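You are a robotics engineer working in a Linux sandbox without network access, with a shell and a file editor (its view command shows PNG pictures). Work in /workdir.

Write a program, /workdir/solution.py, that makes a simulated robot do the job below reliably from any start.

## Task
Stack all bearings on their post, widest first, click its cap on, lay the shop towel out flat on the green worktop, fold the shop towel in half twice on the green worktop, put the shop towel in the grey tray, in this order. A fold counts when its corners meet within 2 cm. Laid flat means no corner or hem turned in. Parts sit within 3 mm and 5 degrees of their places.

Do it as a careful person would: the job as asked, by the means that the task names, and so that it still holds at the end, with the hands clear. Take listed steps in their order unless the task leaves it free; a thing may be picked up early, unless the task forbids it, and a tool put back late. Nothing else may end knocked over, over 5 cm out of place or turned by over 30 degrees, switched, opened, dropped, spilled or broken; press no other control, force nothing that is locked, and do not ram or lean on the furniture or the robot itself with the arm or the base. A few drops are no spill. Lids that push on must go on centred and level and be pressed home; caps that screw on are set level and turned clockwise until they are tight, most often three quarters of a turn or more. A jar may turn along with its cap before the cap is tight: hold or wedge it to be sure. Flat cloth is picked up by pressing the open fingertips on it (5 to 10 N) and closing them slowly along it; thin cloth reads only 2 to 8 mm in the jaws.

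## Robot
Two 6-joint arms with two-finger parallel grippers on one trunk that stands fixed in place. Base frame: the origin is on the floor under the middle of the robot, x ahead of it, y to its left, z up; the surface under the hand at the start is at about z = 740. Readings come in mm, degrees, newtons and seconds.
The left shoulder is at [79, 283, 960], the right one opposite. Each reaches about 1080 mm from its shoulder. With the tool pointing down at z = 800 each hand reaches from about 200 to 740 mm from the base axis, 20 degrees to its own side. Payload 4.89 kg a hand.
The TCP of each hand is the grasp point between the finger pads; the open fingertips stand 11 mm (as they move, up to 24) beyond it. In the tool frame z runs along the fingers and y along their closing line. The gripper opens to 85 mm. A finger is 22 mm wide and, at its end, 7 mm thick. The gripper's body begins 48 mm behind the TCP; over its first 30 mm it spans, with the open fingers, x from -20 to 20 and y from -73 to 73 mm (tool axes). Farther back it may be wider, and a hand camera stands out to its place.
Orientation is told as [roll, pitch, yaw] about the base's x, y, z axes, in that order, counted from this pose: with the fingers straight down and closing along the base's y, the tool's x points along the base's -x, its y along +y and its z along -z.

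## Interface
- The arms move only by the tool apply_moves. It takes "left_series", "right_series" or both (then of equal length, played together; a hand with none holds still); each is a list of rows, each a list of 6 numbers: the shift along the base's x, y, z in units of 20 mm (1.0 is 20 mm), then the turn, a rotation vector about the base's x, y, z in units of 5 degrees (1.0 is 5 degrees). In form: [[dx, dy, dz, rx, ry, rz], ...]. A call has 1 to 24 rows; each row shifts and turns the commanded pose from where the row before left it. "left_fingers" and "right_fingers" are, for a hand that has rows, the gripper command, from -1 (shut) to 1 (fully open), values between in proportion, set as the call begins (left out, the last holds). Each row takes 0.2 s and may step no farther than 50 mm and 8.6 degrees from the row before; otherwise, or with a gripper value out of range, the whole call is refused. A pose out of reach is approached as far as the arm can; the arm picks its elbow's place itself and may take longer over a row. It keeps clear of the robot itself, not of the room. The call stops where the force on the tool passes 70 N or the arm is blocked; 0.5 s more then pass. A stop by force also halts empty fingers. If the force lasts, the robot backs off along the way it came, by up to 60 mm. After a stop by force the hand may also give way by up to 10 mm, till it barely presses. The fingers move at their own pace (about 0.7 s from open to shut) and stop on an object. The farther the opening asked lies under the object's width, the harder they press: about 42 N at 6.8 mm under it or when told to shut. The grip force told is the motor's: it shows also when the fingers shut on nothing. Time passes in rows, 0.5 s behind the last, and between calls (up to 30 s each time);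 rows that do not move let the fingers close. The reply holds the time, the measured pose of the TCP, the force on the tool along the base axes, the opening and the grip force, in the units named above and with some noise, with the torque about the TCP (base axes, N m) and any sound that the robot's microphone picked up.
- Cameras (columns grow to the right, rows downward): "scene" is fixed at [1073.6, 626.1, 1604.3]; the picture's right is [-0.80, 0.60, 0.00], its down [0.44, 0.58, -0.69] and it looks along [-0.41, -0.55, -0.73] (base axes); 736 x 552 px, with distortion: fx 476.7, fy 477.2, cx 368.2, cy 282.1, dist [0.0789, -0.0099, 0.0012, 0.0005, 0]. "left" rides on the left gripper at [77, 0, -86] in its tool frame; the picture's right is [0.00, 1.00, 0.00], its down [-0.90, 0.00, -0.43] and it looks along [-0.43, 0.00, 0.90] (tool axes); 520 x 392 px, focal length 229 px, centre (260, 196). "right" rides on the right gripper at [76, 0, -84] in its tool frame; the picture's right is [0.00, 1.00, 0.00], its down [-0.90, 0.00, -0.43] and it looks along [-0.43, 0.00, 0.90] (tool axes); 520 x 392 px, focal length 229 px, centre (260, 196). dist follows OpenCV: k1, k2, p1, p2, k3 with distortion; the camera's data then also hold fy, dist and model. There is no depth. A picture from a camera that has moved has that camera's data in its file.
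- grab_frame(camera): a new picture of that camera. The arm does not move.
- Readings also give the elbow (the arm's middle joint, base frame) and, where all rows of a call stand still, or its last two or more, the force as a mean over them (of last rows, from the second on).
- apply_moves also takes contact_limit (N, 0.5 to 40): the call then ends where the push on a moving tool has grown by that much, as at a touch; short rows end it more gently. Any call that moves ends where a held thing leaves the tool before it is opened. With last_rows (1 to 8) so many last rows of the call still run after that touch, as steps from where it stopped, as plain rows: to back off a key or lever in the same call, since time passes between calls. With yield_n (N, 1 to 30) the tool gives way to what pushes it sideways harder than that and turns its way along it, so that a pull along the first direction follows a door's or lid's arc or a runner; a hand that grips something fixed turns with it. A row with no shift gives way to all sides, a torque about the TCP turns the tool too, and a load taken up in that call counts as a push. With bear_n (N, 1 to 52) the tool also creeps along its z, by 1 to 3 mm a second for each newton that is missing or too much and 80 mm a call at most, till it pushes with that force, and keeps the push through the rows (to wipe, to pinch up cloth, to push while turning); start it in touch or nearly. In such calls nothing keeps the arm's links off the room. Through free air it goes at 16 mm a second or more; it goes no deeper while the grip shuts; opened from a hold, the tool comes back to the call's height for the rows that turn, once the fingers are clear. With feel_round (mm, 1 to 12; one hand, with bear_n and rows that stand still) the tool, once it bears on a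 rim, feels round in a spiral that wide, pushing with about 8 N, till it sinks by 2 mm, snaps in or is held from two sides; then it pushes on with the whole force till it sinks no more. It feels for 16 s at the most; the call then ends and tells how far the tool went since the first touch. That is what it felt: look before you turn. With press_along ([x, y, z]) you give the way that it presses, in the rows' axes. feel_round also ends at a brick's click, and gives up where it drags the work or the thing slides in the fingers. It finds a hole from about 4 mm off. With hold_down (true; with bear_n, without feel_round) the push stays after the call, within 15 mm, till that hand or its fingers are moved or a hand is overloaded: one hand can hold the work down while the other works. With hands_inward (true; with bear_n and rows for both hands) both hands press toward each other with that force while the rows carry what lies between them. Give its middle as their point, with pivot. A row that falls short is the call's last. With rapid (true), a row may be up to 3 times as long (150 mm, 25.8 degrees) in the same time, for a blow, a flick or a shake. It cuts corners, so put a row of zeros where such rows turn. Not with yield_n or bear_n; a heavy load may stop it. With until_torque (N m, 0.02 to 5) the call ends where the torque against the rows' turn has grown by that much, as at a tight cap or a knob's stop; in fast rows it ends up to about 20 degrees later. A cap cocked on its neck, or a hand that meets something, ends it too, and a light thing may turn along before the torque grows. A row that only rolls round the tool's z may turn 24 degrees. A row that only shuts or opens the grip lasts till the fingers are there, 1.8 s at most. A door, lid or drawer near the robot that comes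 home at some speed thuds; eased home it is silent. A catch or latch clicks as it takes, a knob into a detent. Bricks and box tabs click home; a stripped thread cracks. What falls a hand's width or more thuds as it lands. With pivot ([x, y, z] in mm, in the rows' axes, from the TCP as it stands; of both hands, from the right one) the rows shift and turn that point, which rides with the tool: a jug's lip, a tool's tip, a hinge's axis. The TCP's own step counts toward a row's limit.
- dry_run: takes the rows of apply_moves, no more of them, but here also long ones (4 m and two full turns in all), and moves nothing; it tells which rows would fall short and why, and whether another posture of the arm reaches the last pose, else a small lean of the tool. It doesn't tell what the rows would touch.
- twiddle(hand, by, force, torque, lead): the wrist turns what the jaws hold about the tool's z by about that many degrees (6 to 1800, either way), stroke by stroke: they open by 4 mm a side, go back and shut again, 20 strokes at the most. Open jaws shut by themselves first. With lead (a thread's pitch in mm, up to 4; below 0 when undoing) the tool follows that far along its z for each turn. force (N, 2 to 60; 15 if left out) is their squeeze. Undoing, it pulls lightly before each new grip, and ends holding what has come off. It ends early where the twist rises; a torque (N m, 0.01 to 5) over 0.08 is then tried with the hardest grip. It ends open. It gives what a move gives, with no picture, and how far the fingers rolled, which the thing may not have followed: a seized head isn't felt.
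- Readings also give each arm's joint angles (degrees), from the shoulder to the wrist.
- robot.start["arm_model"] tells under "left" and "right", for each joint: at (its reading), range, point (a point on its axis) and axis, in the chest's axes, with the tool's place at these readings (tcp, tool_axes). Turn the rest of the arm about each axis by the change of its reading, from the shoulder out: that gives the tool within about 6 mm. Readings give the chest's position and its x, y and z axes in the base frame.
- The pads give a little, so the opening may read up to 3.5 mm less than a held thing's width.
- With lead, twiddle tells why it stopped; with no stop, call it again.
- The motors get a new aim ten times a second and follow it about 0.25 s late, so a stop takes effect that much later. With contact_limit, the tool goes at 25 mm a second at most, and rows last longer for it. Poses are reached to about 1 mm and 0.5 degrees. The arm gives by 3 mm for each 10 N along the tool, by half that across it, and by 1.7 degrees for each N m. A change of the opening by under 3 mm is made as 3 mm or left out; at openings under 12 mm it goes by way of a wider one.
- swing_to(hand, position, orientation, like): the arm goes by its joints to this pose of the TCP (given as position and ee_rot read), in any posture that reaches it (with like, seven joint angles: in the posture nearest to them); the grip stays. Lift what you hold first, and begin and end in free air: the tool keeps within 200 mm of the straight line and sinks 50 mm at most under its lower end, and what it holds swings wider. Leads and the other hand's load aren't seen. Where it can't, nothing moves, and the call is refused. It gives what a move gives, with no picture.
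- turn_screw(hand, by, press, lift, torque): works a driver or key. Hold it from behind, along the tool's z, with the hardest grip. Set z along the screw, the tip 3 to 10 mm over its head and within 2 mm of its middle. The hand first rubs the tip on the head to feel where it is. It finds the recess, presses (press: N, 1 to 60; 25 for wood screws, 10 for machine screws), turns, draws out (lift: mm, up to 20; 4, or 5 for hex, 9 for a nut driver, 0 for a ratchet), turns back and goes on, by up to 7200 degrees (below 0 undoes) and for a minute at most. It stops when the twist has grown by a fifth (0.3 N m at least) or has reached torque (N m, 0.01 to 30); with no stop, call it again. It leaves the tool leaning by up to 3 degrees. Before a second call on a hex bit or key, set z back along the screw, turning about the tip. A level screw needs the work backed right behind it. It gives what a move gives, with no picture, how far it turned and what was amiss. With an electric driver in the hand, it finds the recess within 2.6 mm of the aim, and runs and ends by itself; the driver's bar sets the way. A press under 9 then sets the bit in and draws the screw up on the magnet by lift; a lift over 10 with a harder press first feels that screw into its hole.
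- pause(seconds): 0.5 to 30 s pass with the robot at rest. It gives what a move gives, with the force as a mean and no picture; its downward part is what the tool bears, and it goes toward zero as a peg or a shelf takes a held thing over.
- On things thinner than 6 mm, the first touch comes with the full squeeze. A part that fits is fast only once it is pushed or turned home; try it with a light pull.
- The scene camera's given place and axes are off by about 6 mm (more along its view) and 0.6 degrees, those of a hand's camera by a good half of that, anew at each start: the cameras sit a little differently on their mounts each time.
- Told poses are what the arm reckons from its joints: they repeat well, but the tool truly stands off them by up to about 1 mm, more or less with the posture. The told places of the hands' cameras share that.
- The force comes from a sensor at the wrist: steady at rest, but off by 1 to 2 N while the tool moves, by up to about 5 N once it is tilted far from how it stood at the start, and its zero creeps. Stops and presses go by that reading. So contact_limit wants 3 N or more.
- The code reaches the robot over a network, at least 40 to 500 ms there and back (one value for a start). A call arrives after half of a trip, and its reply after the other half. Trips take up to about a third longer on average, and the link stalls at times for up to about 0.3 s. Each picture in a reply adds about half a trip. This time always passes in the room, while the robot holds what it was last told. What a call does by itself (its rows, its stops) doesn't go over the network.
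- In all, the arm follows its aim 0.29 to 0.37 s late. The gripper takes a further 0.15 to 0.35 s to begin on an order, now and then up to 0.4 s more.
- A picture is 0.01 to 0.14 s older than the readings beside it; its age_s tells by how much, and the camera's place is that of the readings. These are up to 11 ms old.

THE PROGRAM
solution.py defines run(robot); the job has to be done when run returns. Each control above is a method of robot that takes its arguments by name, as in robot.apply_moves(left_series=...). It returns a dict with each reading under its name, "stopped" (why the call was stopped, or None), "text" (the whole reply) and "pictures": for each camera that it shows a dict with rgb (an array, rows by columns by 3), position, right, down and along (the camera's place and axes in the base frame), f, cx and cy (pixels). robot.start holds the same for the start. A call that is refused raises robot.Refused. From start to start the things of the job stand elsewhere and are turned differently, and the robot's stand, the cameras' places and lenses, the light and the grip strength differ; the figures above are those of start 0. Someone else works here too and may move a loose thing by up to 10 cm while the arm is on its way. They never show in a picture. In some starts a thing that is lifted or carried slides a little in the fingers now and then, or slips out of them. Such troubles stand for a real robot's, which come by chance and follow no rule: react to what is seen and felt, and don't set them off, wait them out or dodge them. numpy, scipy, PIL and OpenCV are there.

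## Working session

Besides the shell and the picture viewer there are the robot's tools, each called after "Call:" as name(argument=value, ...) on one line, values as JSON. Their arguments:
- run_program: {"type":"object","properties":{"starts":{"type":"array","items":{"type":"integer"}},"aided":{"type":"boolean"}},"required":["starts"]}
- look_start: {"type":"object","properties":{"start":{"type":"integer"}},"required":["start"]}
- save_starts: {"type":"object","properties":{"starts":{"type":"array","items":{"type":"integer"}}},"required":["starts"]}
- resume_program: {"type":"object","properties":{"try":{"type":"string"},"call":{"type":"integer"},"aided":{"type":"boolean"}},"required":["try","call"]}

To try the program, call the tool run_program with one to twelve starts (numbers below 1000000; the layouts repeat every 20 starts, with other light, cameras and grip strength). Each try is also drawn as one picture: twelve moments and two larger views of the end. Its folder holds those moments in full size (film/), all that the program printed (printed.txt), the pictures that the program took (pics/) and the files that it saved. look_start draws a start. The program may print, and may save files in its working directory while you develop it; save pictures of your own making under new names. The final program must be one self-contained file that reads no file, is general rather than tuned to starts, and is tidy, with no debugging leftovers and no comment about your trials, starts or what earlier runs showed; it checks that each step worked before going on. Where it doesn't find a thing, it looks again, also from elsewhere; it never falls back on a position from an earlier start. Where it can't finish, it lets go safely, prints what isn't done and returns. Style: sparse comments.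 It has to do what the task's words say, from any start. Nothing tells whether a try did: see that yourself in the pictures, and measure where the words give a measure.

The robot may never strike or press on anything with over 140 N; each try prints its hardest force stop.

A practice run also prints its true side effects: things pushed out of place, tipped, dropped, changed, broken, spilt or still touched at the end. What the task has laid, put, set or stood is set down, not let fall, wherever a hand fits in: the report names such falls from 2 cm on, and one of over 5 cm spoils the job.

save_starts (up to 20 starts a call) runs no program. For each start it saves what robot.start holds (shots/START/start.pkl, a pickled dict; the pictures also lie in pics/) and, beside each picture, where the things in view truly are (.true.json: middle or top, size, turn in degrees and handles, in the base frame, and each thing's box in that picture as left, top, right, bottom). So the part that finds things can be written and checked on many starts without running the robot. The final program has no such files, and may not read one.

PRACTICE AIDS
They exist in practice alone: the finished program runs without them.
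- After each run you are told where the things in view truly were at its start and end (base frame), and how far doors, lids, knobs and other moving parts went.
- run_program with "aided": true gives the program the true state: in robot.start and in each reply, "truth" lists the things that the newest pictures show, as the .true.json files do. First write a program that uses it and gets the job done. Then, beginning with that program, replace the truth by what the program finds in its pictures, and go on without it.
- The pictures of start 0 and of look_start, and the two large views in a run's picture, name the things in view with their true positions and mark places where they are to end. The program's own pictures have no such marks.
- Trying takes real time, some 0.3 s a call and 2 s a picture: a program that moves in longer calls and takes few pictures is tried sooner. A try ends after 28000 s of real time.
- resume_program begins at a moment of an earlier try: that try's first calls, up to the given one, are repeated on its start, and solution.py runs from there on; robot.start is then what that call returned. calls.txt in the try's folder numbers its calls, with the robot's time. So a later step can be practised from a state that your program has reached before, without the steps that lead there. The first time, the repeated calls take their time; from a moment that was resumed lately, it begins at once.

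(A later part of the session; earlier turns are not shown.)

```bash
cd /workdir; cat src/p7_flat.py src/p8_fold.py src/p9_main.py
```

```text
def is_open(cloth):
    return (cloth.cover > 0.86 and min(cloth.sides) > 0.86 * TOWEL and max(cloth.sides) < 1.05 * TOWEL
            and max(corner.blunt for corner in cloth.frame) < 50)


def is_flat(cloth, slack=0.0):
    """Whether no corner or hem is turned in; the slack, up to 1, allows for lasting creases."""
    return (is_open(cloth) and cloth.cover > 0.95 - 0.01 * slack and min(cloth.sides) > TOWEL - 18 - 10 * slack
            and all(corner.blunt < 11.5 + 1.5 * slack for corner in cloth.frame) and cloth.margin() > 40.5 - 3 * slack)


class Spreader(ClothHands):
    """Lays the towel out flat: takes it by two points, stretches it in the air and draws it out, till it is."""

    def __init__(self, rig, bench):
        super().__init__(rig, bench, margin=4.0)
        self.chance = np.random.default_rng(1)
        self.placed, self.released, self.missed = [], [], []
        self.spreads = 0

    def holds(self, cloth):
        """Places to take the towel by: its corners, as far as they are known, and points of its outline."""
        corners = [hold_at(c.tip, c.inward, kind=c.kind, worth=min(c.quality, 0.7) / 0.7)
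                   for c in cloth.corners if c.quality > 0.36]
        if is_open(cloth):
            sure = [any(norm(hold.point - c.tip) < 20 for hold in corners) for c in cloth.frame]
            return [hold_at(c.end, c.inward, kind=k % 2, worth=max(0.0, 0.7 - c.blunt / 35) + 0.3 * sure[k])
                    for k, c in enumerate(cloth.frame)], []
        for place, kind in self.placed:
            near = cloth.edge[np.linalg.norm(cloth.edge - place, axis=1) < 45]
            if len(near) and all(norm(c.point - place) > 60 for c in corners):
                point = min(near[::3], key=lambda p: cloth.around(p)[1])
                corners.append(hold_at(point, cloth.around(point)[0], 22, 50, kind=kind, worth=0.6))
        others = []
        for point in cloth.edge[::20]:
            inward, share = cloth.around(point)
            if share < 0.53 and all(norm(c.point - point) > 70 for c in corners):
                others.append(hold_at(point, inward, 22, 54, worth=0.5 - share))
        return corners, others

    def untried(self, holds):
        return [hold for hold in holds if all(norm(hold.xy - place) > 20 for place in self.missed)]

    def pairs(self, cloth):
        """Holds for the left and the right hand, and whether they turn the towel over; the most promising first."""
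        corners, others = self.holds(cloth)
        rated, luck = [], 0.5 if is_open(cloth) else self.chance.normal(0, min(0.05 + 0.12 * self.spreads, 0.9))
        for a, b in itertools.combinations(self.untried(corners + others), 2):
            chord, hem = b.xy - a.xy, a.kind is not None and b.kind is not None
            if norm(chord) < 150 or hem and (a.kind == b.kind or norm(chord) > TOWEL + 10):
                continue
            rating = a.worth + b.worth + min(norm(chord), 330) / 400
            rating -= 1.2 * (sum(any(norm(hold.xy - place) < 60 for place in self.released) for hold in (a, b)) == 2)
            if a.kind is not None:
                rating += 2.0 if hem else 0.8 * min(abs(unit(chord) @ perp(unit(cloth.centre - a.xy))), 0.55) / 0.55
            for left, right in ((a, b), (b, a)):
                across = unit(left.xy - right.xy)
                flips = (cloth.centre - left.xy) @ perp(across) < 0
                if across[1] > -0.35:
                    bonus = 0.25 * across[1] + flips * (0.7 * hem + luck) + self.chance.normal(0, 0.05)
                    rated.append((rating + bonus, {"left": left, "right": right}, flips))
        return [entry[1:] for entry in sorted(rated, key=lambda r: -r[0])]

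    @staticmethod
    def turns(holds, flips):
        """How far each wrist turns between taking the towel and laying it out."""
        chord = holds["left"].xy - holds["right"].xy
        slants = {hand: wrap(heading(hold.inward) - heading(chord) + 90) for hand, hold in holds.items()}
        return {hand: wrap(90 - heading(chord)) - 2 * angle * (flips and abs(angle) < 70) for hand, angle in slants.items()}

    def abreast(self, centre, z, span, angle, yaws):
        """Poses of the hands at the ends of a chord that points from the right hand to the left."""
        poses = {}
        for hand, yaw in yaws.items():
            xy = centre + SIDE[hand] * span / 2 * direction(angle)
            middle = self.rig.neutral_yaw(hand, xy)
            poses[hand] = pose(xy, z, np.clip(yaw, middle - 168, middle + 168))
        return poses

    def lifting(self, poses, turns):
        """The way from a pinch up to where the towel hangs free, across the place for it."""
        chord = (poses["left"] - poses["right"])[:2]
        start, angle, span = (poses["left"] + poses["right"])[:2] / 2, heading(chord), norm(chord)
        aloft, slack = self.spot - (150, 0), max(min(span, 300), 0.8 * span)
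        path = [self.abreast(start + t * (aloft - start), TOUCH + 14 + min(1.0, 0.25 + t) * (TOWEL + 6),
                             span + t * (slack - span), angle + t * wrap(90 - angle),
                             {hand: poses[hand][5] + t * turns[hand] for hand in HANDS}) for t in np.r_[0, eased(10)]]
        return {hand: [p[hand] for p in path] for hand in HANDS}

    def laying(self, span, yaws):
        """The way that draws the hanging towel out, away from the robot; it is shallow where the hem lands."""
        end = self.spot + (TOWEL / 2 - 24, 0)
        path = [self.abreast(end - ((1 - t) * (TOWEL + 60), 0),
                             TOUCH + np.interp(t, (0, 0.03, 0.27, 0.98), (TOWEL + 20, TOWEL + 2, TOWEL - 52, 14)),
                             min(span, np.interp(t, (0.45, 0.8), (span, TOWEL + 10))), 90, yaws) for t in np.r_[0, eased(22)]]
        return {hand: [p[hand] for p in path] for hand in yaws}

    def choose(self, cloth):
        """Holds, poses and wrist turns for spreading; one hand alone if the towel is folded or too far for the other."""
        folded = cloth.cover < 0.62 and cloth.fill > 0.87 and self.chance.random() < 0.8
        for holds, flips in [] if folded else self.pairs(cloth)[:16]:
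            turns = self.turns(holds, flips)

            def sequel(poses):
                up = self.lifting(poses, turns)
                down = self.laying(350, {hand: poses[hand][5] + turns[hand] for hand in HANDS})
                return {hand: [up[hand][5], up[hand][-1], down[hand][0], down[hand][-1]] for hand in HANDS}

            poses = self.arrange(holds, turns, sequel)
            if poses:
                dbg("spread", [(h.xy.round(), h.kind, round(float(h.worth), 2)) for h in holds.values()], np.round(list(turns.values())), flips)
                return holds, poses, turns
        top_layer = [hold_at(c.end, c.inward, 75, 64, 3) for c in cloth.frame]
        by_outline = sorted(itertools.chain(*self.holds(cloth)), key=lambda hold: -hold.worth)[:8]
        singles = top_layer + by_outline if folded else by_outline + top_layer
        for hold, hand in itertools.product(self.untried(singles) + singles, HANDS[::-1]):
            poses = self.arrange({hand: hold})
            if poses:
                dbg("spread alone", hand, hold.xy.round(), folded)
                return {hand: hold}, poses, {hand: -poses[hand][5]}
        raise Unfinished("the towel is out of reach")

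    def spread(self, cloth):
        rig = self.rig
        holds, poses, turns = self.choose(cloth)
        self.placed, self.released = [], []
        self.spreads += 1
        if not self.hover(poses, {hand: hold.width for hand, hold in holds.items()}):
            return
        self.pinch(holds, poses, 3)
        if not any(map(self.has_cloth, holds)):
            self.missed += [hold.xy for hold in holds.values()]
            return self.let_go(holds)
        self.missed = []
        if len(holds) == 2:
            rig.follow(self.lifting(poses, turns))
        else:
            self.glide({hand: shifted(p, dz=TOWEL + 20) for hand, p in poses.items()}, 10)
        if len(holds) == 2 and all(map(self.has_cloth, holds)):
            self.stretch(1.4 * TOWEL - norm((rig.pose("left") - rig.pose("right"))[:2]), 6)
        holding = [hand for hand in holds if self.has_cloth(hand)]
        span = norm((rig.pose("left") - rig.pose("right"))[:2]) - 8 if len(holding) == 2 else 0.0
        dbg("   taut", span, holding)
        if len(holding) == 1:
            self.go({hand: PARK[hand] for hand in HANDS if hand not in holding}, None)
        if holding:
            path = self.laying(span, {hand: poses[hand][5] + turns[hand] for hand in holding})
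            self.glide({hand: way[0] for hand, way in path.items()}, 7)
            rig.follow({hand: way[:1] * 2 + way for hand, way in path.items()})
            self.released = [rig.pose(hand)[:2] for hand in holding]
            known = [hand for hand in holding if holds[hand].kind is not None and self.has_cloth(hand)]
            self.placed = [(rig.pose(hand)[:2] + (12, 12 * SIDE[hand]), holds[hand].kind) for hand in known if len(known) == 1]
        self.let_go(holds)

    def in_place(self, cloth):
        room = self.bench.clearance(self.spot + 0.98 * (cloth.edge - cloth.box.centre)).min()
        return (self.bench.clearance(cloth.edge).min() > min(room - 8, -3) and abs(heading(cloth.box.axes[0])) < 6
                and (abs(cloth.box.centre - self.spot) < (28, 35)).all())

    def align(self, cloth):
        """Slides the open towel to its place if need be; gives it as it then lies."""
        if self.in_place(cloth):
            return cloth
        goal, angle = self.spot, -heading(cloth.box.axes[0])
        if abs(goal[0] - cloth.box.centre[0]) < 22:
            goal[0] = cloth.box.centre[0]
        self.slide(cloth, goal, angle * (abs(angle) > 2), 1)
        return self.survey()

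    def smooth(self, cloth):
        """Irons the corners that were just held or do not look flat; gives the towel as it then lies."""
        def rough(corner):
            just_held = any(norm(corner.tip - place) < 90 for place in self.released)
            return just_held or corner.blunt > 9 or cloth.pattern(corner.tip, *corner.hems)[0] < 0.75

        self.go(PARK)
        for pair in cloth.frame[2:], cloth.frame[:2]:
            self.iron(list(filter(rough, pair)), 1)
        return self.survey()

    def flatten(self, tries):
        """Gives the towel as it lies flat in its place."""
        self.spreads = 0
        cloth = self.survey()
        for _ in range(tries):
            self.spread(cloth)
            cloth, slack = self.survey(), np.clip(self.spreads / 4 - 1, 0, 1)
            if is_open(cloth):
                cloth = self.align(cloth)
            if is_open(cloth):
                cloth = self.smooth(cloth)
                dbg("   flat?", is_flat(cloth, slack), self.in_place(cloth), is_open(cloth) and cloth.margin())
            if is_flat(cloth, slack):
                cloth = self.align(cloth)
            if is_flat(cloth, slack) and self.in_place(cloth):
                return cloth
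        raise Unfinished("the towel does not lie flat")


# For folding one layer and two: how much of a corner is taken into the fingers, the least that they then read, how far
# short of the lower half's end and how far toward the open side the upper half is aimed, and the heights along the way.
FOLDS = {1: Item(bite=36.0, least=1.45, aim=-3.0, aside=0.0, arc=((0, 0.1, 0.3, 0.4, 0.55, 1), (0, 32, 90, 97, 76, 0))),
         2: Item(bite=50.0, least=1.9, aim=7.0, aside=3.0, arc=((0, 0.1, 0.25, 0.4, 0.65, 0.8, 1), (0, 30, 55, 55, 12, 3, 0)))}


def has_size(cloth, length, width):
    """Whether the towel lies as a clean rectangle of about this size."""
    sides = np.sort(cloth.box.sides)
    return abs(sides[1] - length) < 30 and abs(sides[0] - width) < 30 and cloth.fill > 0.86


class Folder(ClothHands):
    """Folds the towel toward the robot, turns it, folds it again and draws it into the tray."""

    def __init__(self, rig, bench):
        super().__init__(rig, bench, margin=0.5)
        self.turn, self.tolerance, self.misfit = 90, np.inf, 0.0

    def plan(self, cloth, layers):
        """How the hands can carry the far corners onto the near ones, or None."""
        bite = FOLDS[layers].bite
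        movers, targets = dict(zip(HANDS, cloth.frame[2:])), dict(zip(HANDS, cloth.frame[1::-1]))
        holds = {hand: hold_at(c.tip, c.inward, bite / 2 - 2, bite + 4, layers) for hand, c in movers.items()}
        turns = {hand: wrap(heading(-targets[hand].inward) - heading(movers[hand].inward)) for hand in HANDS}
        plan = Item(**vars(FOLDS[layers]), movers=movers, targets=targets, holds=holds, turns=turns, layers=layers,
                    z=TOP + layers * LAYER, span=norm(movers["left"].tip - movers["right"].tip) - 1.4 * bite + 5,
                    flaps=dict.fromkeys(HANDS, bite / 2))
        plan.aside *= np.sign(self.turn)

        def outline(hand, p, tilt):
            return [shifted(p, dz=HOVER), p, *self.way(plan, hand, p, tilt, (0.35, 0.8, 1.0))]

        def options(hand):
            stances = sorted(self.stances(hand, holds[hand], turns[hand]), key=lambda p: -SIDE[hand] * axes(p)[1, 0])
            for tilt, p in itertools.product((20, 10, 0), stances):
                way = self.way(plan, hand, p, tilt, np.linspace(0.1, 1, 19))
                if min(self.bench.gap(q, 24) for q in (*way, backed(way[-1], 35))) > 3:
                    if self.rig.reaches({hand: outline(hand, p, tilt)}, alone=True):
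                        yield p, tilt

        for choice in itertools.product(*(itertools.islice(options(hand), 2) for hand in HANDS)):
            if self.rig.reaches({hand: outline(hand, *option) for hand, option in zip(HANDS, choice)}):
                plan.poses, plan.tilts = (dict(zip(HANDS, column)) for column in zip(*choice))
                dbg("fold", layers, [(round(p[5]), tilt) for p, tilt in choice])
                return plan
        dbg("fold", layers, None)
        return None

    @staticmethod
    def way(plan, hand, start, tilt, shares):
        """Poses on the way of a fold: up and over, then low and flat, so that the upper half comes down taut."""
        yaw, target = start[5] + plan.turns[hand], plan.targets[hand]
        inset = (norm(plan.targets["left"].tip - plan.targets["right"].tip) - plan.span) / 2
        a, b = tips(start), np.r_[target.tip + (plan.flaps[hand], inset) @ target.hems, plan.z + 20]
        b[1] -= plan.aside
        roll = tilt * (direction(yaw + 90) @ target.inward)
        points = [a + s * (b - a) + np.interp(s, *plan.arc) * UP for s in shares]
        return [by_tips(point, point[2], np.interp(s, (0.05, 0.8), (start[5], yaw)), roll=np.interp(s, (0.5, 0.97), (start[3], roll)))
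                for s, point in zip(shares, points)]

    def carry(self, plan, shares, **options):
        """True if the hands still have the cloth after this part of the way."""
        self.rig.follow({h: self.way(plan, h, plan.poses[h], plan.tilts[h], shares) for h in HANDS}, **options)
        return all(map(self.has_cloth, HANDS))

    def corners_seen(self, corners, z):
        views = {hand: self.rig.look(hand) for hand in HANDS}
        dbg_views("corners", views.values(), mount=self.rig.mount, corners=corners, z=z)
        seen = {hand: corner_seen(views[hand], corners[hand], z) for hand in HANDS}
        dbg_corners(self.rig, "seen")
        dbg("   seen", *[(corners[h].tip, seen[h] and seen[h].shift, round(corners[h].blunt), tips(self.rig.pose(h)), self.rig.opening(h)) for h in HANDS], self.rig.force("left"))
        return seen

    def span(self):
        return norm(tips(self.rig.pose("left")) - tips(self.rig.pose("right")))

    def take(self, plan):
        """True if both hands have pinched their corners."""
        rig = self.rig
        if not self.hover(plan.poses, {hand: hold.width for hand, hold in plan.holds.items()}):
            return False
        seen = self.corners_seen(plan.movers, plan.z)
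        if not all(corner and norm(corner.tip - plan.movers[hand].tip) < 14 for hand, corner in seen.items()):
            return False
        held = self.sweep_up(plan.holds, {h: shifted(p, *(seen[h].tip - plan.movers[h].tip)) for h, p in plan.poses.items()})
        dbg_views("pinched", [rig.look(hand) for hand in HANDS], mount=rig.mount)
        dbg_corners(rig, "pinched")
        dbg("   tips", *[tips(rig.pose(h)) for h in HANDS], *[rig.opening(h) for h in HANDS], rig.force("left"))
        plan.poses, plan.span = {hand: rig.pose(hand) for hand in HANDS}, self.span() + 3
        return held and min(map(rig.opening, HANDS)) > plan.least

    def shortfall(self, plan, hand):
        """Looks how far the upper half has still to go, and aims the hand at that."""
        view, target = self.rig.look(hand), plan.targets[hand]
        moved = tip_offset(view, target, plan.z)
        if moved is not None and abs(moved).max() < 25:
            target.tip = target.tip + moved @ target.hems
        held = (tips(self.rig.pose(hand))[:2] - target.tip) @ target.hems[0]
        end = stripe_offset(view, target, plan.z + 5, 0, held - 0.65 * plan.bite - 5)
        short = (held - 0.65 * plan.bite if end is None else end) - plan.aim
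        plan.flaps[hand] = max(5.0, held - max(short, 0.0))
        dbg_views("landed", [view], mount=self.rig.mount, target=target, hand=hand, z=plan.z)
        dbg("   short", hand, moved, "held", held, "end", end, "short", short, "tip", target.tip, tips(self.rig.pose(hand)), self.rig.opening(hand))
        return short

    def fold(self, plan):
        """Carries the pinched corners over and lays them down; True if the halves then end together."""
        rig = self.rig
        plan.flaps = dict.fromkeys(HANDS, 0.65 * plan.bite + plan.aim + 12)
        self.carry(plan, 0.2 * eased(6))
        whole = not any(left_behind(rig.look(hand), plan.movers[hand], plan.z) for hand in HANDS)
        dbg_views("lifted", [rig.look(hand) for hand in HANDS], mount=rig.mount, movers=plan.movers, z=plan.z)
        dbg_corners(rig, "lifted")
        if self.carry(plan, 0.2 + 0.6 * eased(15)):
            self.stretch(24, 2)
            dbg("   stretched", plan.span, self.span(), rig.force("left"), rig.force("right"))
            plan.span = max(plan.span, self.span() - 5)
        drifts = {h: c.shift[0] for h, c in self.corners_seen(plan.targets, plan.z).items() if c and abs(c.shift[0]) < 35}
        for hand, target in plan.targets.items():
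            target.tip = target.tip + drifts.get(hand, next(iter(drifts.values()), 0.0)) * target.hems[0]
        holding = self.carry(plan, 0.8 + 0.2 * eased(6))
        for pulls_left in (3, 2, 1, 0):
            shortfalls = [self.shortfall(plan, hand) for hand in HANDS]
            dbg_corners(rig, "landing")
            if not holding or not pulls_left or max(shortfalls) < 3:
                break
            holding = self.carry(plan, [1.0], step=5)
        dbg_corners(rig, "landed")
        rig.stay(HANDS, 3, dict.fromkeys(HANDS, 24))
        away = {hand: backed(rig.pose(hand), 35) for hand in HANDS}
        rig.move(away, step=12)
        rig.move({hand: pose(p, TOUCH + HOVER, p[5]) for hand, p in away.items()})
        dbg_corners(rig, "released")
        dbg_gaps("released")
        return whole and holding

    def square_up(self, cloth):
        """Turns the folded towel so that its ends lie near and far; gives it as it then lies."""
        goal = self.bench.place_for(self.spot[0], SQUARE * (TOWEL / 2, TOWEL / 4))
        across = cloth.box.sides[1] > cloth.box.sides[0]
        if not across and abs(heading(cloth.box.axes[0])) < 8 and norm(cloth.box.centre - goal) < 25:
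            return cloth
        if not self.slide(cloth, goal, self.turn * across - heading(cloth.box.axes[0]), 2) and across:
            self.turn = -self.turn
        cloth = self.survey(2, goal)
        dbg_gaps("slid")
        return cloth

    def meet(self, cloth, corners):
        """Whether the layers end together at these corners."""
        self.misfit = max(map(cloth.misfit, corners))
        dbg("MISFIT", self.misfit)
        return self.misfit < self.tolerance

    def halve(self, cloth, layers):
        """Folds once; gives the towel as it then lies, or None if it did not come out right."""
        width = TOWEL / layers
        for _ in range(4):
            if layers == 2 and has_size(cloth, TOWEL, width):
                cloth = self.square_up(cloth)
            if not has_size(cloth, TOWEL, width):
                return None
            self.go(PARK)
            plan = abs(cloth.box.sides[0] - TOWEL) < 30 and self.plan(cloth, layers)
            if plan and self.take(plan):
                break
            self.let_go(HANDS, 50)
            cloth = self.survey(layers, cloth.box.centre)
        else:
            return None
        if not self.fold(plan):
            return None
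        loose = slice(2) if layers == 1 else slice(0, 1) if self.turn > 0 else slice(1, 2)
        landed = [plan.targets["right"], plan.targets["left"]][loose]
        self.iron([Item(tip=c.tip, end=c.tip, inward=c.inward, blunt=plan.bite / 2) for c in landed], 2 * layers)
        dbg_views("over", [self.rig.look(hand) for hand in HANDS], mount=self.rig.mount, landed=landed)
        cloth = self.survey(2 * layers, cloth.box.centre - (TOWEL / 4, 0))
        dbg_gaps(f"fold{layers}")
        return cloth if has_size(cloth, width, TOWEL / 2) and self.meet(cloth, cloth.frame[loose]) else None

    def fold_twice(self, cloth):
        """The turn between the folds is such that a corner with like hems ends on top: those lie flattest."""
        self.turn = -90 if cloth.first_kind() else 90
        half = self.halve(cloth, 1)
        dbg("HALF", bool(half), self.turn)
        return half and self.halve(half, 2)

    def way_in(self, middle):
        """The direction in which to enter the tray, across one of its corners, and where to line up for it."""
        tray, rated = self.bench.tray, []
        for diagonal, swerve in itertools.product(SQUARE @ tray.axes / np.sqrt(2), (0, 6, -6, 12, -12)):
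            way = turned(diagonal, swerve)
            start = tray.centre - 355 * way
            room = self.bench.clearance(start + 145 * np.array([perp(way), -way, -perp(way)])).min()
            rated.append((3 * min(room - 10, 0) - 0.5 * norm(start - middle) - 2 * abs(swerve), way, start))
        return max(rated, key=lambda entry: entry[0])[1:]

    def drawing(self, start, way):
        """The hand's way from a pinch at the towel's corner: over the rim, across the tray, and down."""
        marks = [(self.bench.tray.centre + along * way, lift) for along, lift in ((-197, 60), (-132, 66), (27, 60), (97, 22))]
        return [start] + [pose(xy, TOUCH + lift, start[5]) for xy, lift in marks if (xy - start[:2]) @ way > 5]

    def draw_in(self, corner, way):
        """Takes the folded towel by the corner where its folds meet and draws it into the tray."""
        rig = self.rig
        holds = {"right": hold_at(corner.end, corner.inward, 18, 48, 4)}
        poses = self.arrange(holds, sequel=lambda p: {"right": self.drawing(p["right"], way)})
        dbg("draw", holds["right"].point, way, poses and poses["right"])
        if poses and self.hover(poses, {"right": 48}) and self.sweep_up(holds, poses):
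            dbg_corners(rig, "pinched")
            dbg_gaps("pinched")
            rig.move({"right": self.drawing(rig.pose("right"), way)[1:]}, step=10)
            dbg_corners(rig, "drawn")
        self.let_go(["right"], 30)

    def stow(self, cloth):
        """Puts the folded towel in the tray; True if it then lies there, still folded."""
        rig, bench = self.rig, self.bench
        self.go({"left": PARK["left"], "right": pose(bench.tray.centre + (40, 0), 1060, pitch=15)}, {"right": 85})
        bench.find_tray([rig.look("right")])
        closed = unit((1, np.sign(self.turn)) @ cloth.box.axes)
        way, line_up = self.way_in(cloth.box.centre)
        for _ in range(6):
            corner = min(cloth.frame, key=lambda c: c.inward @ closed)
            closed, angle = -corner.inward, wrap(heading(way) - heading(-corner.inward))
            on_worktop = outside(bench.tray, cloth.edge).min() > -10
            if on_worktop and (abs(angle) > 10 or norm(cloth.box.centre - line_up) > 25):
                if self.slide(cloth, line_up, angle, 4):
                    closed = way
                cloth = self.survey(4, line_up)
                dbg_gaps("lined")
                dbg_if(has_size(cloth, 200, 200) and self.meet(cloth, [max(cloth.frame, key=lambda c: c.inward @ closed)]), "")
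            elif on_worktop or (bench.tray.centre - cloth.box.centre) @ way > 45:
                self.draw_in(corner, way)
                cloth = self.survey(4, bench.tray.centre)
                dbg_gaps("tray")
                dbg("   in tray", outside(bench.tray, cloth.edge).max(), bench.tray.centre, cloth.box.centre, bench.tray.yaw, heading(cloth.box.axes[0]))
            if not has_size(cloth, TOWEL / 2, TOWEL / 2):
                return False
            if outside(bench.tray, cloth.edge).max() < 8:
                return True
        return False


def stack_and_cap(rig):
    job = StackJob(rig, find_bench(rig))
    for part in BEARINGS:
        job.stack(part)
    job.cap()
    job.rise()


def put_towel_away(rig):
    """Lays the towel out, folds it twice and stows it; begins anew if a step does not come out right."""
    bench = find_bench(rig)
    spreader, folder = Spreader(rig, bench), Folder(rig, bench)
    for _ in range(6):
        half = folder.halve(spreader.flatten(14), 1)
        quarter = half and folder.halve(half[0], 2)
        if quarter and folder.stow(*quarter):
            return
        spreader.spread(spreader.survey())
    raise Unfinished("the towel is not folded in the tray")


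def run(robot):
    rig = Rig(robot)
    try:
        stack_and_cap(rig)
        put_towel_away(rig)
    except (Unfinished, robot.Refused) as reason:
        print("Not done:", reason)
```

```bash
cd /workdir; cat src/p3_parts.py | sed -n 1,175p
```

```text
# Each seal's look is given in logarithms: red over green, green over blue, brightness.
BEARINGS = [Item(name=name + "-sealed bearing", width=width, bore=bore, height=height, seal=seal)
            for name, width, bore, height, seal in (
                ("white", 55, 30, 13, (0.01, 0.02, 5.6)), ("black", 52, 25, 15, (0.04, 0.05, 4.6)),
                ("blue", 47, 20, 14, (-0.18, -0.3, 5.0)), ("red", 40, 17, 12, (0.58, 0.08, 4.95)),
                ("green", 35, 15, 11, (-0.22, 0.2, 4.8)), ("orange", 32, 12, 10, (0.33, 0.36, 5.25)),
                ("brown", 26, 10, 8, (0.15, 0.1, 4.95)))]
CAP = Item(name="cap", width=24, height=18)
POST = Item(width=80, foot=14, tip=96, outline=((40, 0), (28, 42), (20, 65), (16, 102)))
BOARD = Item(sides=np.array([320.0, 210.0]), height=9)
TRAY = Item(sides=np.array([271.0, 271.0]), height=34, floor=4)
DECK = TOP + BOARD.height
RIM = TOP + TRAY.height


def spokes(normals, count=32):
    """Unit vectors all round each normal."""
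    u = np.cross(np.where(abs(normals[:, 1:2]) < 0.9, (0, 1, 0), (1, 0, 0)), normals)
    u /= np.linalg.norm(u, axis=1, keepdims=True)
    angles = np.linspace(0, 2 * np.pi, count, endpoint=False)[:, None]
    return u[:, None] * np.cos(angles) + np.cross(normals, u)[:, None] * np.sin(angles)


def leaning(slopes):
    normals = np.c_[slopes, np.ones(len(slopes))]
    return normals / np.linalg.norm(normals, axis=1, keepdims=True)


def face_support(views, part, guesses):
    """How well a bearing's four circles and its seal show, for guesses of the middle and slope of its face."""
    radii = (part.bore + (part.width - part.bore) * np.array([0, 0.28, 0.715, 1])) / 2 + (0.7, 0, 0, -0.5)
    round_about = spokes(leaning(guesses[:, 3:]))
    out = np.tile(round_about, (1, 4, 1))
    points = guesses[:, None, :3] + np.repeat(radii, 32)[:, None] * out
    seal = guesses[:, None, :3] + radii[1:3].mean() * round_about
    tones = np.hstack([view.sample(seal, view.tones()) for view in views])
    looks = np.dstack([-np.diff(tones), tones.mean(-1)])
    likeness = np.clip(0.5 - np.linalg.norm((looks - part.seal) * (1, 1, 0.3), axis=-1), 0, 0.42)
    return support([edge_strength(view, points, out) for view in views]) + 0.8 * support([likeness])


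def fit_face(views, part, top, spread, normal=UP, rounds=12):
    """The middle and the normal of a bearing's upper face near a guess, and how clearly it shows."""
    shift, rise, tilt = spread
    start, spread = np.r_[top, normal[:2] / normal[2]], np.array([shift, shift, rise, tilt, tilt])
    best, score = climb(lambda guesses: face_support(views, part, guesses)
                        - 0.002 * np.square((guesses - start) / spread).sum(1), start, spread, rounds)
    normal = leaning(best[None, 3:])[0]
    return Item(part=part, top=best[:3], foot=best[:3] - part.height * normal, normal=normal, score=score)


def round_spots(views, low, high, count):
    """Places that circular edges run round, the clearest first."""
    offsets = np.arange(-27, 28)[:, None] + 1j * np.arange(-27, 28)
    kernel = np.exp(-2j * np.angle(offsets)) * ((abs(offsets) > 3) & (abs(offsets) < 27)) / (abs(offsets) + 3)
    heat = 0
    for view in views:
        plan = Plan([view], low, high, DECK + 11)
        tones = np.log(cv2.GaussianBlur(plan.rgb, (0, 0), 0.7) + 30)
        edges = ((np.gradient(tones, axis=0) + 1j * np.gradient(tones, axis=1)) ** 2).sum(-1)
        edges *= morph(plan.seen, cv2.MORPH_ERODE, 7) / np.sqrt(abs(edges) + 0.002)
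        heat = np.maximum(heat, ndimage.gaussian_filter(fftconvolve(edges, kernel, "same").real, 1.0))
    peaks = np.argwhere((heat == ndimage.maximum_filter(heat, 31)) & (heat > 2.0))
    return plan.place(sorted(peaks, key=lambda cell: -heat[tuple(cell)])[:count])


COMPASS = np.array([direction(angle) for angle in range(0, 360, 15)])


def cap_patch(view, near, within):
    """The cap's yellow patch in a view: where it lies, and how far it extends each way in pixels; or None."""
    tones = np.log(cv2.GaussianBlur(view.rgb.astype(np.float32), (0, 0), 0.6) + 15)
    yellow, red = tones[..., 1] - tones[..., 2], tones[..., 0] - tones[..., 1]
    labels, count = ndimage.label(morph((yellow > 0.4) & (red > -0.05) & (red < 0.13 + 0.3 * yellow), cv2.MORPH_OPEN, 3))
    for label in 1 + np.argsort(-np.bincount(labels.ravel(), minlength=count + 1)[1:])[:8]:
        patch = labels == label
        place = view.on_plane(np.argwhere(patch).mean(0)[::-1], near[2])
        area = patch.sum() * (norm(place - view.origin) / view.focal[0]) ** 2
        about = morph(patch, cv2.MORPH_DILATE, 7)
        if norm(place - near) < within and 230 < area < 1100 and view.free[patch].all():
            blue = np.exp(-yellow)
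            level = (np.median(blue[patch]) + np.median(blue[morph(about, cv2.MORPH_DILATE, 5) & ~about])) / 2
            fine = cv2.resize((level - blue) * about - 0.1 * ~about, None, fx=3, fy=3)
            pixels = (np.argwhere(largest(fine > 0))[:, ::-1] - 1) / 3
            return Item(place=place, extents=(pixels @ COMPASS.T).max(0) + 0.1)
    return None


def fit_cap(views, near, within, axes_to_try=(UP,), upright=False):
    """The cap's middle and axis from its outlines, or None; if it is known to be upright, so is its height."""
    seen = [(view, patch) for view in views if (patch := cap_patch(view, near, within))]
    if not seen:
        return None
    rims = np.array([(12, 7.8), (10.8, 9), (12, -7.8), (10.8, -9)])

    def misfit(guess):
        axis = unit(guess[3:])
        points = (guess[:3] + rims[:, :1, None] * spokes(axis[None]) + rims[:, 1:, None] * axis).reshape(-1, 3)
        off = [(view.project(points) @ COMPASS.T).max(0) - patch.extents for view, patch in seen]
        known = np.r_[guess[2] - near[2], 10 * axis[:2]] * ((20, 20, 20) if upright else (0.25, 0, 0))
        return np.r_[np.concatenate(off) / 0.4, norm(guess[3:]) - 1, known]

    fits = [least_squares(misfit, np.r_[seen[0][1].place, unit(axis + (0.05, 0.03, 0.02))], loss="soft_l1", max_nfev=40)
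            for axis in axes_to_try]
    best = min(fits, key=lambda fit: fit.cost)
    return cap_at(best.x[:3], unit(best.x[3:]) * np.copysign(1, best.x[5]), best.cost / len(best.fun))


def cap_at(centre, normal, misfit=0.0):
    half = CAP.height / 2 * normal
    return Item(part=CAP, centre=centre, normal=normal, top=centre + half, foot=centre - half, misfit=misfit)


def held_cap(view, top):
    """The upright cap between the fingers, from the rim of its top near a guess; or None."""
    out = spokes(UP[None], 48)

    def score(guesses):
        rim = np.c_[guesses, np.full(len(guesses), top[2] - 1.2)][:, None] + CAP.width / 2 * out
        step = view.sample(rim - 0.7 * out, view.tones()) - view.sample(rim + 0.7 * out, view.tones())
        return support([np.clip(step[..., 1] - step[..., 2], 0, 0.3)])

    best, clarity = climb(score, top[:2], (2.5, 2.5), 8)
    dbg("   cap held", best - top[:2], clarity)
    return cap_at(np.r_[best, top[2] - CAP.height / 2], UP) if clarity > 0.12 else None


def closed_end_first(views, cap):
    """The cap with its normal pointing out of the closed end, as told by the end that is seen best."""
    view, way = max(itertools.product(views, (1, -1)), key=lambda c: c[1] * unit(c[0].origin - cap.centre) @ cap.normal)
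    end = cap.centre + way * CAP.height / 2 * cap.normal
    light = view.sample(end + np.array([1.5, 3.0, 6.5, 8.0])[:, None, None] * spokes(cap.normal[None]), view.tones())
    light = light[..., :2].mean(-1)
    contrast = np.nanmean(abs(light[:2] - np.nanmedian(light[2:])))
    dbg("   end contrast", contrast, way, way * unit(view.origin - cap.centre) @ cap.normal)
    return cap_at(cap.centre, cap.normal * (-way if contrast > 0.09 else way), cap.misfit)


def fit_post(views, place, spread=1.5):
    """Where the post's blue foot stands near a guess of the middle of its top, and how clearly its rim shows."""
    out = spokes(UP[None], 64)

    def score(guesses):
        rim = np.c_[guesses, np.full(len(guesses), place[2] - 0.5)][:, None] + POST.width / 2 * out
        steps = []
        for view in views:
            points = rim - (POST.foot - 1) * UP * (((view.origin - rim) * out).sum(-1, keepdims=True) > 0)
            half = 1.0 * norm(place - view.origin) / view.focal[0]
            step = view.sample(points + half * out, view.tones()) - view.sample(points - half * out, view.tones())
            steps.append(np.clip(step[..., 0] - step[..., 2], 0, None))
        return support(steps)

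    best, clarity = climb(score, place[:2], (spread, spread), 8)
    return np.r_[best, place[2]], clarity


def blue_disc(plan):
    """The middle of the patch that looks most like the post's foot."""
    red, yellow, _ = chroma(plan.rgb)
    blue = (red + yellow < -0.015) & (yellow < 0.01) & plan.seen
    reach = int(62 / plan.scale)
    radius = plan.scale * np.hypot(*np.ogrid[-reach:reach + 1, -reach:reach + 1])
    kernel = 1.0 * ((radius > 24) & (radius < POST.width / 2)) - 0.5 * ((radius > 44) & (radius < 62))
    heat = fftconvolve(blue * 1.0, kernel, "same")
    return plan.place(np.unravel_index(heat.argmax(), heat.shape))


def box_support(views, box, guesses, reach=6):
    """How well a box stands out from the green for guesses [x, y, yaw]; where the towel adjoins, it does not count."""
    along = np.linspace(-0.45, 0.45, 20)[:, None]
    normals = np.repeat([(1, 0), (0, 1), (-1, 0), (0, -1)], 20, 0)
    outline = (normals / 2 + np.tile(along, (4, 1)) * normals[:, ::-1]) * box.sides
    turn = np.exp(1j * np.radians(guesses[:, 2:]))
    points, out = (guesses[:, :2] @ (1, 1j))[:, None] + turn * (outline @ (1, 1j)), turn * (normals @ (1, 1j))
    points = np.dstack([points.real, points.imag, np.full(points.shape, TOP)])
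```

```bash
cd /workdir; cat src/p4_stack.py
```

```text
SAFE = TOP + 174
PITCH = 33.0
DOWN = [0.0, 0.0, -1.0]


class PartHand:
    """What the left hand does with small rigid parts. It holds them aslant, so that the post passes its palm."""

    def __init__(self, rig, bench):
        self.rig, self.bench = rig, bench
        self.loose = []

    @property
    def pose(self):
        return self.rig.pose("left")

    def rise(self):
        for _ in range(2):
            if self.pose[2] < SAFE - 6:
                self.rig.move({"left": at_height(self.pose, SAFE)})

    def go(self, p, opening=None):
        """Up, across above the post, and down."""
        self.rise()
        if not self.rig.travel({"left": at_height(p, max(p[2], SAFE))}, opening and {"left": opening}):
            return False
        return p[2] > SAFE - 1 or self.rig.move({"left": p}) and self.rig.arrived({"left": p})

    def reaches(self, *poses):
        if any(abs(p[5] - self.rig.neutral_yaw("left", p)) > 165 for p in poses):
            return False
        return self.rig.reaches({"left": [at_height(self.pose, max(SAFE, self.pose[2])), at_height(poses[0], SAFE), *poses]})

    def lower(self, p, step=2.5):
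        """Goes down till something is touched; gives how far short of the pose it ended."""
        self.rig.move({"left": p}, step=step, contact_limit=5)
        return self.pose[2] - p[2]

    def press(self, force, **options):
        self.rig.stay(["left"], 6, bear_n=force, press_along=DOWN, **options)

    def look(self):
        view = self.rig.look("left")
        dbg_views("look", [view], mount=self.rig.mount)
        return view

    def holds(self, part):
        return -2.2 < self.rig.opening("left") - part.width < 1.5

    def release(self, part):
        self.rig.grip({"left": part.width + 12})
        self.rise()

    def scan(self, stands):
        """Views from high above these places."""
        return [self.look() for x, y in stands if self.go(pose((x + 39, y), SAFE + 2, pitch=22), 85)]

    def close_views(self, top, yaws=(0, -45, 45, -90, 90, -135, 135), stands=((0, PITCH), (0, 0))):
        """Views of a part from near by, one from above and one aslant."""
        for height, yaw in itertools.product((35, 90, 150), yaws):
            poses = [by_tips(top[:2] - back * direction(yaw), top[2] + height, yaw, pitch) for back, pitch in stands]
            if all(self.bench.gap(p, 85) > 8 for p in np.linspace(poses[0], poses[-1], 3)) and self.reaches(*poses):
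                if self.go(poses[0], 85):
                    return [self.look()] + [self.look() for p in poses[1:] if self.rig.move({"left": p})]
        return []

    def settled(self, found):
        """A part that lies nearly level is taken to lie on the board or the worktop."""
        floor = min((DECK, TOP), key=lambda z: abs(z - found.foot[2] - 1))
        if slant(found.normal) < 6 and abs(floor - found.foot[2] - 1) < 5:
            found.foot, found.normal = np.r_[(found.foot + found.top)[:2] / 2, floor], UP
            found.top = found.foot + found.part.height * UP
        return found

    @staticmethod
    def grasp(found, yaw, pitch, lift):
        """The pose in which the pads' lowest corners stand a little above a part's underside."""
        tool = axes(pose((0, 0), 0, yaw, pitch))
        offset = np.r_[2 * direction(yaw), lift] - tool @ (-11, 0, tip_reach(found.part.width))
        tilt = Rotation.from_rotvec(slant(found.normal) * unit(np.cross(UP, found.normal)), degrees=True).as_matrix()
        return oriented(found.foot + tilt @ offset, tilt @ tool, yaw)

    def best_grasp(self, poses, width, post=True):
        """The reachable pose, and the opening, that keep best off the other things."""
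        rated = []
        for p, spare in itertools.product(poses, (13, 7)):
            gap = min(self.bench.gap(shifted(p, dz=dz), width + spare, self.loose, post) for dz in (0, 6))
            room = min(self.bench.gap(shifted(p, dz=6), width + spare, self.loose, post), 7)
            if gap > 0.3 and p[4] < 60:
                rating = room + 0.35 * spare - 25 * abs(axes(p)[2, 1]) - 0.008 * abs(p[5]) - 0.03 * abs(p[4] - 25)
                rated.append((rating + self.chance.normal(0, 0.3), p, width + spare))
        for _, p, opening in sorted(rated, key=lambda entry: -entry[0])[:30]:
            if self.reaches(p):
                return p, opening
        return None

    def take(self, part, p, opening, still_there):
        """Goes down round a part, makes sure that it has not been moved, and lifts it."""
        if not self.go(shifted(p, dz=32), opening):
            return False
        short = self.lower(p, step=4)
        shift = still_there(self.look()) if short < 3.5 else None
        dbg("   take", part.name, p, opening, "short", short, "shift", shift)
        if shift is not None:
            if short > 0.8 or norm(shift) > 1.2:
                self.rig.move({"left": shifted(self.pose, *shift, dz=1.0 * (short > 0.8))})
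            self.rig.stay(["left"], 2, {"left": 0})
            if self.holds(part):
                self.rise()
                if self.holds(part):
                    return True
        self.rig.grip({"left": max(opening, self.rig.opening("left") + 6)})
        self.rise()
        return False

    def set_down(self, part, p):
        if self.go(shifted(p, dz=14)):
            self.lower(shifted(p, dz=-12))
        self.release(part)


class StackJob(PartHand):
    """Stacks the bearings on the post and clicks the cap on."""

    def __init__(self, rig, bench):
        super().__init__(rig, bench)
        self.chance = np.random.default_rng(2)

    def stands(self, misses):
        x, y = self.bench.board.centre
        if misses < 2:
            return [(x + dx + 25 * misses, y - 40 * misses) for dx in (-70, 60, 200)]
        near = max(self.bench.front + 110, 320)
        return [(sx, y + dy) for dy, way in ((110, 1), (-60, -1), (-260, 1)) for sx in np.linspace(near, 800, 4)[::way]]

    def seat(self, part):
        below = BEARINGS if part is CAP else BEARINGS[:BEARINGS.index(part)]
        return self.bench.post + sum(bearing.height for bearing in below) * UP

    def find_bearing(self, part, misses):
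        """Tells the loose bearings apart from afar, then measures the wanted one from near by."""
        bench, parts = self.bench, BEARINGS[BEARINGS.index(part):]
        views = self.scan(self.stands(misses))
        bench.find_post(views)
        reach = np.array((240, 190) if misses < 2 else (620, 460))
        spots = [spot for spot in round_spots(views, np.maximum(bench.board.centre - reach, (bench.front - 20, -999)),
                                              bench.board.centre + reach, len(parts) + 4 + 3 * misses)
                 if norm(spot - bench.post[:2]) > 46 and outside(bench.worktop, spot) < 10]
        fits = [[fit_face(views, p, [*spot, bench.floor(spot) / 2 + DECK / 2 + p.height], (1.5, 3, 0.25), rounds=8)
                 for spot in spots] for p in parts]
        scores = np.array([[fit.score for fit in row] for row in fits])
        found = {i: fits[i][j] for i, j in zip(*linear_sum_assignment(-scores)) if scores[i, j] > 0.62}
        dbg("survey", part.name, self.rig.state["clock"], [(f.part.name[:3], f.top.round(), round(f.score, 2)) for f in found.values()])
        self.loose = [(f.top, f.part.width / 2 + 1.5, f.top[2] + 3) for i, f in found.items() if i]
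        caps = [cap_patch(view, np.r_[bench.board.centre, DECK + 8], 300) for view in views]
        self.loose += [(cap.place, 16, DECK + 22) for cap in caps if cap]
        views = self.close_views(found[0].top) if 0 in found else []
        if not views:
            return None
        fits = [fit_face(views, p, found[0].top, (1.2, 3, 0.15), found[0].normal, 16) for p in parts[:3]]
        dbg_fit("close", fits[0], [round(f.score, 2) for f in fits])
        if fits[0].score < max(0.7, *(fit.score - 0.02 for fit in fits)):
            return None
        return self.settled(fits[0])

    def take_bearing(self, found, on_post=False):
        def still_there(view):
            now = fit_face([view], found.part, found.top, (1.2, 1.0, 0.04), found.normal)
            dbg_fit("down", now)
            shift = (now.top - found.top)[:2]
            return shift if now.score > 0.68 and norm(shift) < 4 else None

        yaws = (0, -30, 30) if on_post else range(-180, 166, 15)
        grasp = self.best_grasp([self.grasp(found, yaw, PITCH, 1.8) for yaw in yaws], found.part.width, not on_post)
        return grasp and self.take(found.part, *grasp, still_there)

    def bring(self, part, lift, locate):
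        """Carries a held part to just above the post; gives a pose for each height of its underside, or None."""
        bench = self.bench
        level = Item(part=part, foot=np.zeros(3), normal=UP)
        above = self.grasp(level, 0, PITCH, lift)
        for aside in ((95, 0), (80, 60), (20, 110)):
            if not self.go(at_height(shifted(above, *(bench.post[:2] + aside)), SAFE)) or not self.holds(part):
                return None
            view = self.look()
            held = locate(view, self.pose[:3] - above[:3] + part.height * UP)
            if held is None:
                return None
            grasped = axes(self.pose).T @ ((held.top + held.foot) / 2 - self.pose[:3])
            view.hide(held.top, part.width / 2 + 3)
            if bench.find_post([view]):
                break
        else:
            return None

        def at(height):
            return placed(above, grasped, np.r_[bench.post[:2], height + part.height / 2])

        return at if self.go(at(bench.post[2] + POST.tip + 10)) and self.holds(part) else None

    def comes_off(self, unloaded):
        """Lifts the held part off the post; if the post comes along, sets that down again instead."""
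        start = self.pose
        self.rig.move({"left": [shifted(start, dz=10)] * 4}, step=3)
        if self.rig.force("left")[2] < unloaded - 6:
            self.rig.move({"left": start}, step=3)
            return False
        self.rise()
        return True

    def thread(self, part):
        """Lowers the held bearing over the post onto its step; True if it was let go of there."""
        def locate(view, top):
            held = fit_face([view], part, top, (2.0, 1.0, 0.1), rounds=16)
            dbg_fit("held", held, held.top - top)
            return held if held.score > 0.68 and slant(held.normal) < 25 else None

        bench = self.bench
        for _ in range(3):
            at = self.bring(part, 1.8, locate)
            if not at:
                break
            seat, unloaded = self.seat(part)[2], self.rig.force("left")[2]
            self.lower(at(seat + part.height + 5), step=5)
            view = self.look()
            post, clarity = fit_post([view], bench.post, 1.0)
            held = locate(view, np.r_[bench.post[:2], self.pose[2] - at(0)[2] + part.height]) if self.holds(part) else None
            dbg("   over", post - bench.post, clarity, self.pose[2] - at(seat + part.height + 5)[2])
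            if held and clarity > 0.08:
                aim = np.clip((post - held.top)[:2], -2, 2) + (self.pose - at(0))[:2]
                dbg("   aim", aim)
                self.rig.move({"left": at_height(shifted(at(0), *aim), self.pose[2])})
                if self.lower(shifted(at(seat - 5), *aim)) > 7.5 and self.holds(part):
                    self.press(8, feel_round=3)
                dbg("   seated", self.pose[2] - at(seat)[2])
            seated = held and clarity > 0.08 and -4 < self.pose[2] - at(seat)[2] < part.height + 2
            if seated or not self.comes_off(unloaded):
                self.release(part)
                return True
        self.put_aside(part)
        return False

    def free_place(self):
        """The place on the board that is farthest from all things."""
        board = self.bench.board
        places = board.centre + np.array(list(itertools.product(range(-120, 121, 15), range(-60, 61, 15)))) @ board.axes
        things = [*self.loose, (self.bench.post, 110, 0)]
        return max(places, key=lambda xy: min(-outside(board, xy), *(norm(xy - p[:2]) - r for p, r, _ in things)))

    def put_aside(self, part):
        if self.rig.opening("left") > 8:
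            spot = Item(part=part, foot=np.r_[self.free_place(), DECK], normal=UP)
            self.set_down(part, self.grasp(spot, 0, PITCH, 3))
        self.rise()

    def on_post(self, part, likely):
        """The bearing as it sits on the post, or None if it is not there."""
        post = self.bench.post
        stands = [by_tips(post[:2] + (dx, 0), post[2] + POST.tip + 28, 0, PITCH) for dx in (0, 85)]
        views = [self.look() for p in stands if self.go(p, 85)]
        fits = [fit_face(views, part, self.seat(part) + (part.height + rise) * UP, (0.8, 2.5, 0.1))
                for rise in (0, part.height / 2, part.height)]
        found = max(fits, key=lambda fit: fit.score)
        dbg_fit("on post", found, found.foot - self.seat(part), [round(f.score, 2) for f in fits])
        return found if found.score > (0.6 if likely else 0.8) and norm((found.top - post)[:2]) < 5 else None

    def stack(self, part):
        misses, found, carried = 0, None, False
        for _ in range(10):
            stuck = found is not None
            found = found or self.find_bearing(part, misses)
            misses = 0 if found else misses + 1
            if misses > 3:
                break
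            taken = bool(found and self.take_bearing(found, stuck))
            carried |= taken
            likely = self.thread(part) if taken else stuck or carried and misses == 3
            found = self.on_post(part, likely) if taken or likely else None
            if found and abs(found.foot[2] + 1 - self.seat(part)[2]) < 4.5 and slant(found.normal) < 9:
                return
        raise Unfinished(f"the {part.name} is not on the post")

    def find_cap(self, misses):
        bench = self.bench
        self.loose = []
        views = self.scan(self.stands(misses))
        bench.find_post(views)
        patches = [cap_patch(view, np.r_[bench.board.centre, DECK + 6], 900) for view in views]
        places = [patch.place for patch in patches if patch and outside(bench.worktop, patch.place) < 15]
        views = self.close_views(places[0] + 10 * UP) if places else []
        level = [np.r_[direction(angle), 0] for angle in range(0, 180, 45)]
        cap = views and fit_cap(views, places[0], 25, [UP, *level])
        if cap and slant(cap.normal) > 50:
            yaws = sorted((wrap(heading(cap.normal) + off, 180) + half for off in (0, 25, -25) for half in (0, 180, -180)), key=abs)
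            views += self.close_views(cap.centre, yaws, ((50, 0),))
            cap = fit_cap(views, cap.centre, 20, [cap.normal])
        if not cap or cap.misfit > 3.5:
            return None
        if slant(cap.normal) < 42 and abs(outside(bench.board, cap.centre)) > 16:
            cap = fit_cap(views, np.r_[cap.centre[:2], bench.floor(cap.centre) + CAP.height / 2], 20, upright=True) or cap
        if slant(cap.normal) > 78:
            cap = cap_at(np.r_[cap.centre[:2], bench.floor(cap.centre) + CAP.width / 2], unit(cap.normal * (1, 1, 0)))
        cap = closed_end_first(views, cap)
        dbg_fit("cap", cap, cap.misfit)
        return cap

    def take_cap(self, cap, poses):
        def still_there(view):
            now = fit_cap([view], cap.centre, 5, [cap.normal])
            return now and np.clip((now.centre - cap.centre)[:2], -2, 2)

        grasp = self.best_grasp(poses, CAP.width + 2)
        return grasp and self.take(CAP, *grasp, still_there) and grasp[0].tolist()

    def turn_cap(self, cap):
        """Gives the cap a quarter turn toward standing upright, or first moves it to where there is room for that."""
        place, upside_down = self.free_place(), slant(cap.normal) > 130
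        grasped = np.array([-2, 0, tip_reach(CAP.width)])
        towards = heading(cap.normal)
        if slant(cap.normal) > 172 or abs(slant(cap.normal) - 90) < 12:
            yaws = range(-180, 166, 15) if upside_down else (towards - 360, towards, towards + 360)
            if self.take_cap(cap, [placed(pose((0, 0), 0, yaw, 55), grasped, cap.centre + 0.5 * UP) for yaw in yaws]):
                centre = np.r_[place, DECK + (CAP.width if upside_down else CAP.height) / 2]
                ends = [placed(pose((0, 0), 0, yaw, -35), grasped, centre) for yaw in (-90, 90, -60, 60, -120, 120, 180, 0)]
                end = next((p for p in ends if self.bench.gap(shifted(p, dz=8), 36) > 5 and self.reaches(p)), ends[0])
                return self.set_down(CAP, end)
            if norm(cap.centre[:2] - place) < 25:
                return None
        yaws = range(-180, 166, 15) if slant(cap.normal) > 172 else towards + np.arange(-360, 361, 180)
        grasped = np.array([0, 0, tip_reach(CAP.width) - 3])
        start = self.take_cap(cap, [placed(pose((0, 0), 0, yaw), grasped, cap.centre) for yaw in yaws])
        if start:
            self.set_down(CAP, placed(pose((0, 0), 0, 90 * np.sign(start[5] + 1e-6)), grasped, np.r_[place, DECK + 12]))

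    def click_on(self):
        """Sets the held cap on the pin and presses it home; True if it was heard to snap."""
        rig, seat = self.rig, self.seat(CAP)[2]
        for _ in range(3):
            at = self.bring(CAP, 5, held_cap)
            if not at:
                break
            rig.sounds, unloaded = "", rig.force("left")[2]
            short = self.lower(at(seat - 4), step=2) - 4
            on_pin = fit_post([self.look()], self.bench.post, 1.0)[1] > 0.08 and short > -3.5
            if on_pin and short > 4 and "snap" not in rig.sounds:
                self.press(10, feel_round=4)
            if "snap" in rig.sounds or on_pin and self.pose[2] - at(seat)[2] < 4 or not self.comes_off(unloaded):
                self.press(18)
                self.release(CAP)
                return "snap" in rig.sounds
        self.put_aside(CAP)
        return False

    def cap_on_post(self):
        post = self.bench.post
        stands = [by_tips(post[:2] + (dx, 0), post[2] + POST.tip + 45, 0, pitch) for dx, pitch in ((0, PITCH), (-20, 0))]
        cap = fit_cap([self.look() for p in stands if self.go(p, 85)], self.seat(CAP) + 12 * UP, 25)
        dbg_if(cap, "   cap on post", cap and cap.foot - self.seat(CAP), cap and slant(cap.normal))
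        return cap if cap and norm((cap.centre - post)[:2]) < 6 else None

    def push_cap(self):
        """Presses on the cap with the shut fingertips till it is heard to snap or seen to be home."""
        top = self.seat(CAP) + CAP.height * UP
        for force in (25, 35, 45):
            if self.go(by_tips(top, top[2] + 22, 0), 1):
                self.lower(by_tips(top, top[2] - 3, 0))
                self.press(force)
            cap = self.cap_on_post()
            if not cap or "snap" in self.rig.sounds or cap.foot[2] - self.seat(CAP)[2] < 4:
                return bool(cap)
        raise Unfinished("the cap does not click on")

    def cap(self):
        misses = 0
        for _ in range(12):
            cap = self.find_cap(misses)
            misses = 0 if cap else misses + 1
            if misses > 3:
                break
            if cap and slant(cap.normal) > 42:
                self.turn_cap(cap)
            elif cap and self.take_cap(cap, [self.grasp(self.settled(cap), yaw, PITCH, 5) for yaw in range(-180, 166, 15)]):
                if slant(cap.normal) > 0:
                    self.put_aside(CAP)
                    continue
                snapped = self.click_on()
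                if self.cap_on_post() and (snapped or self.push_cap()):
                    return
        raise Unfinished("the cap is not on the post")
```

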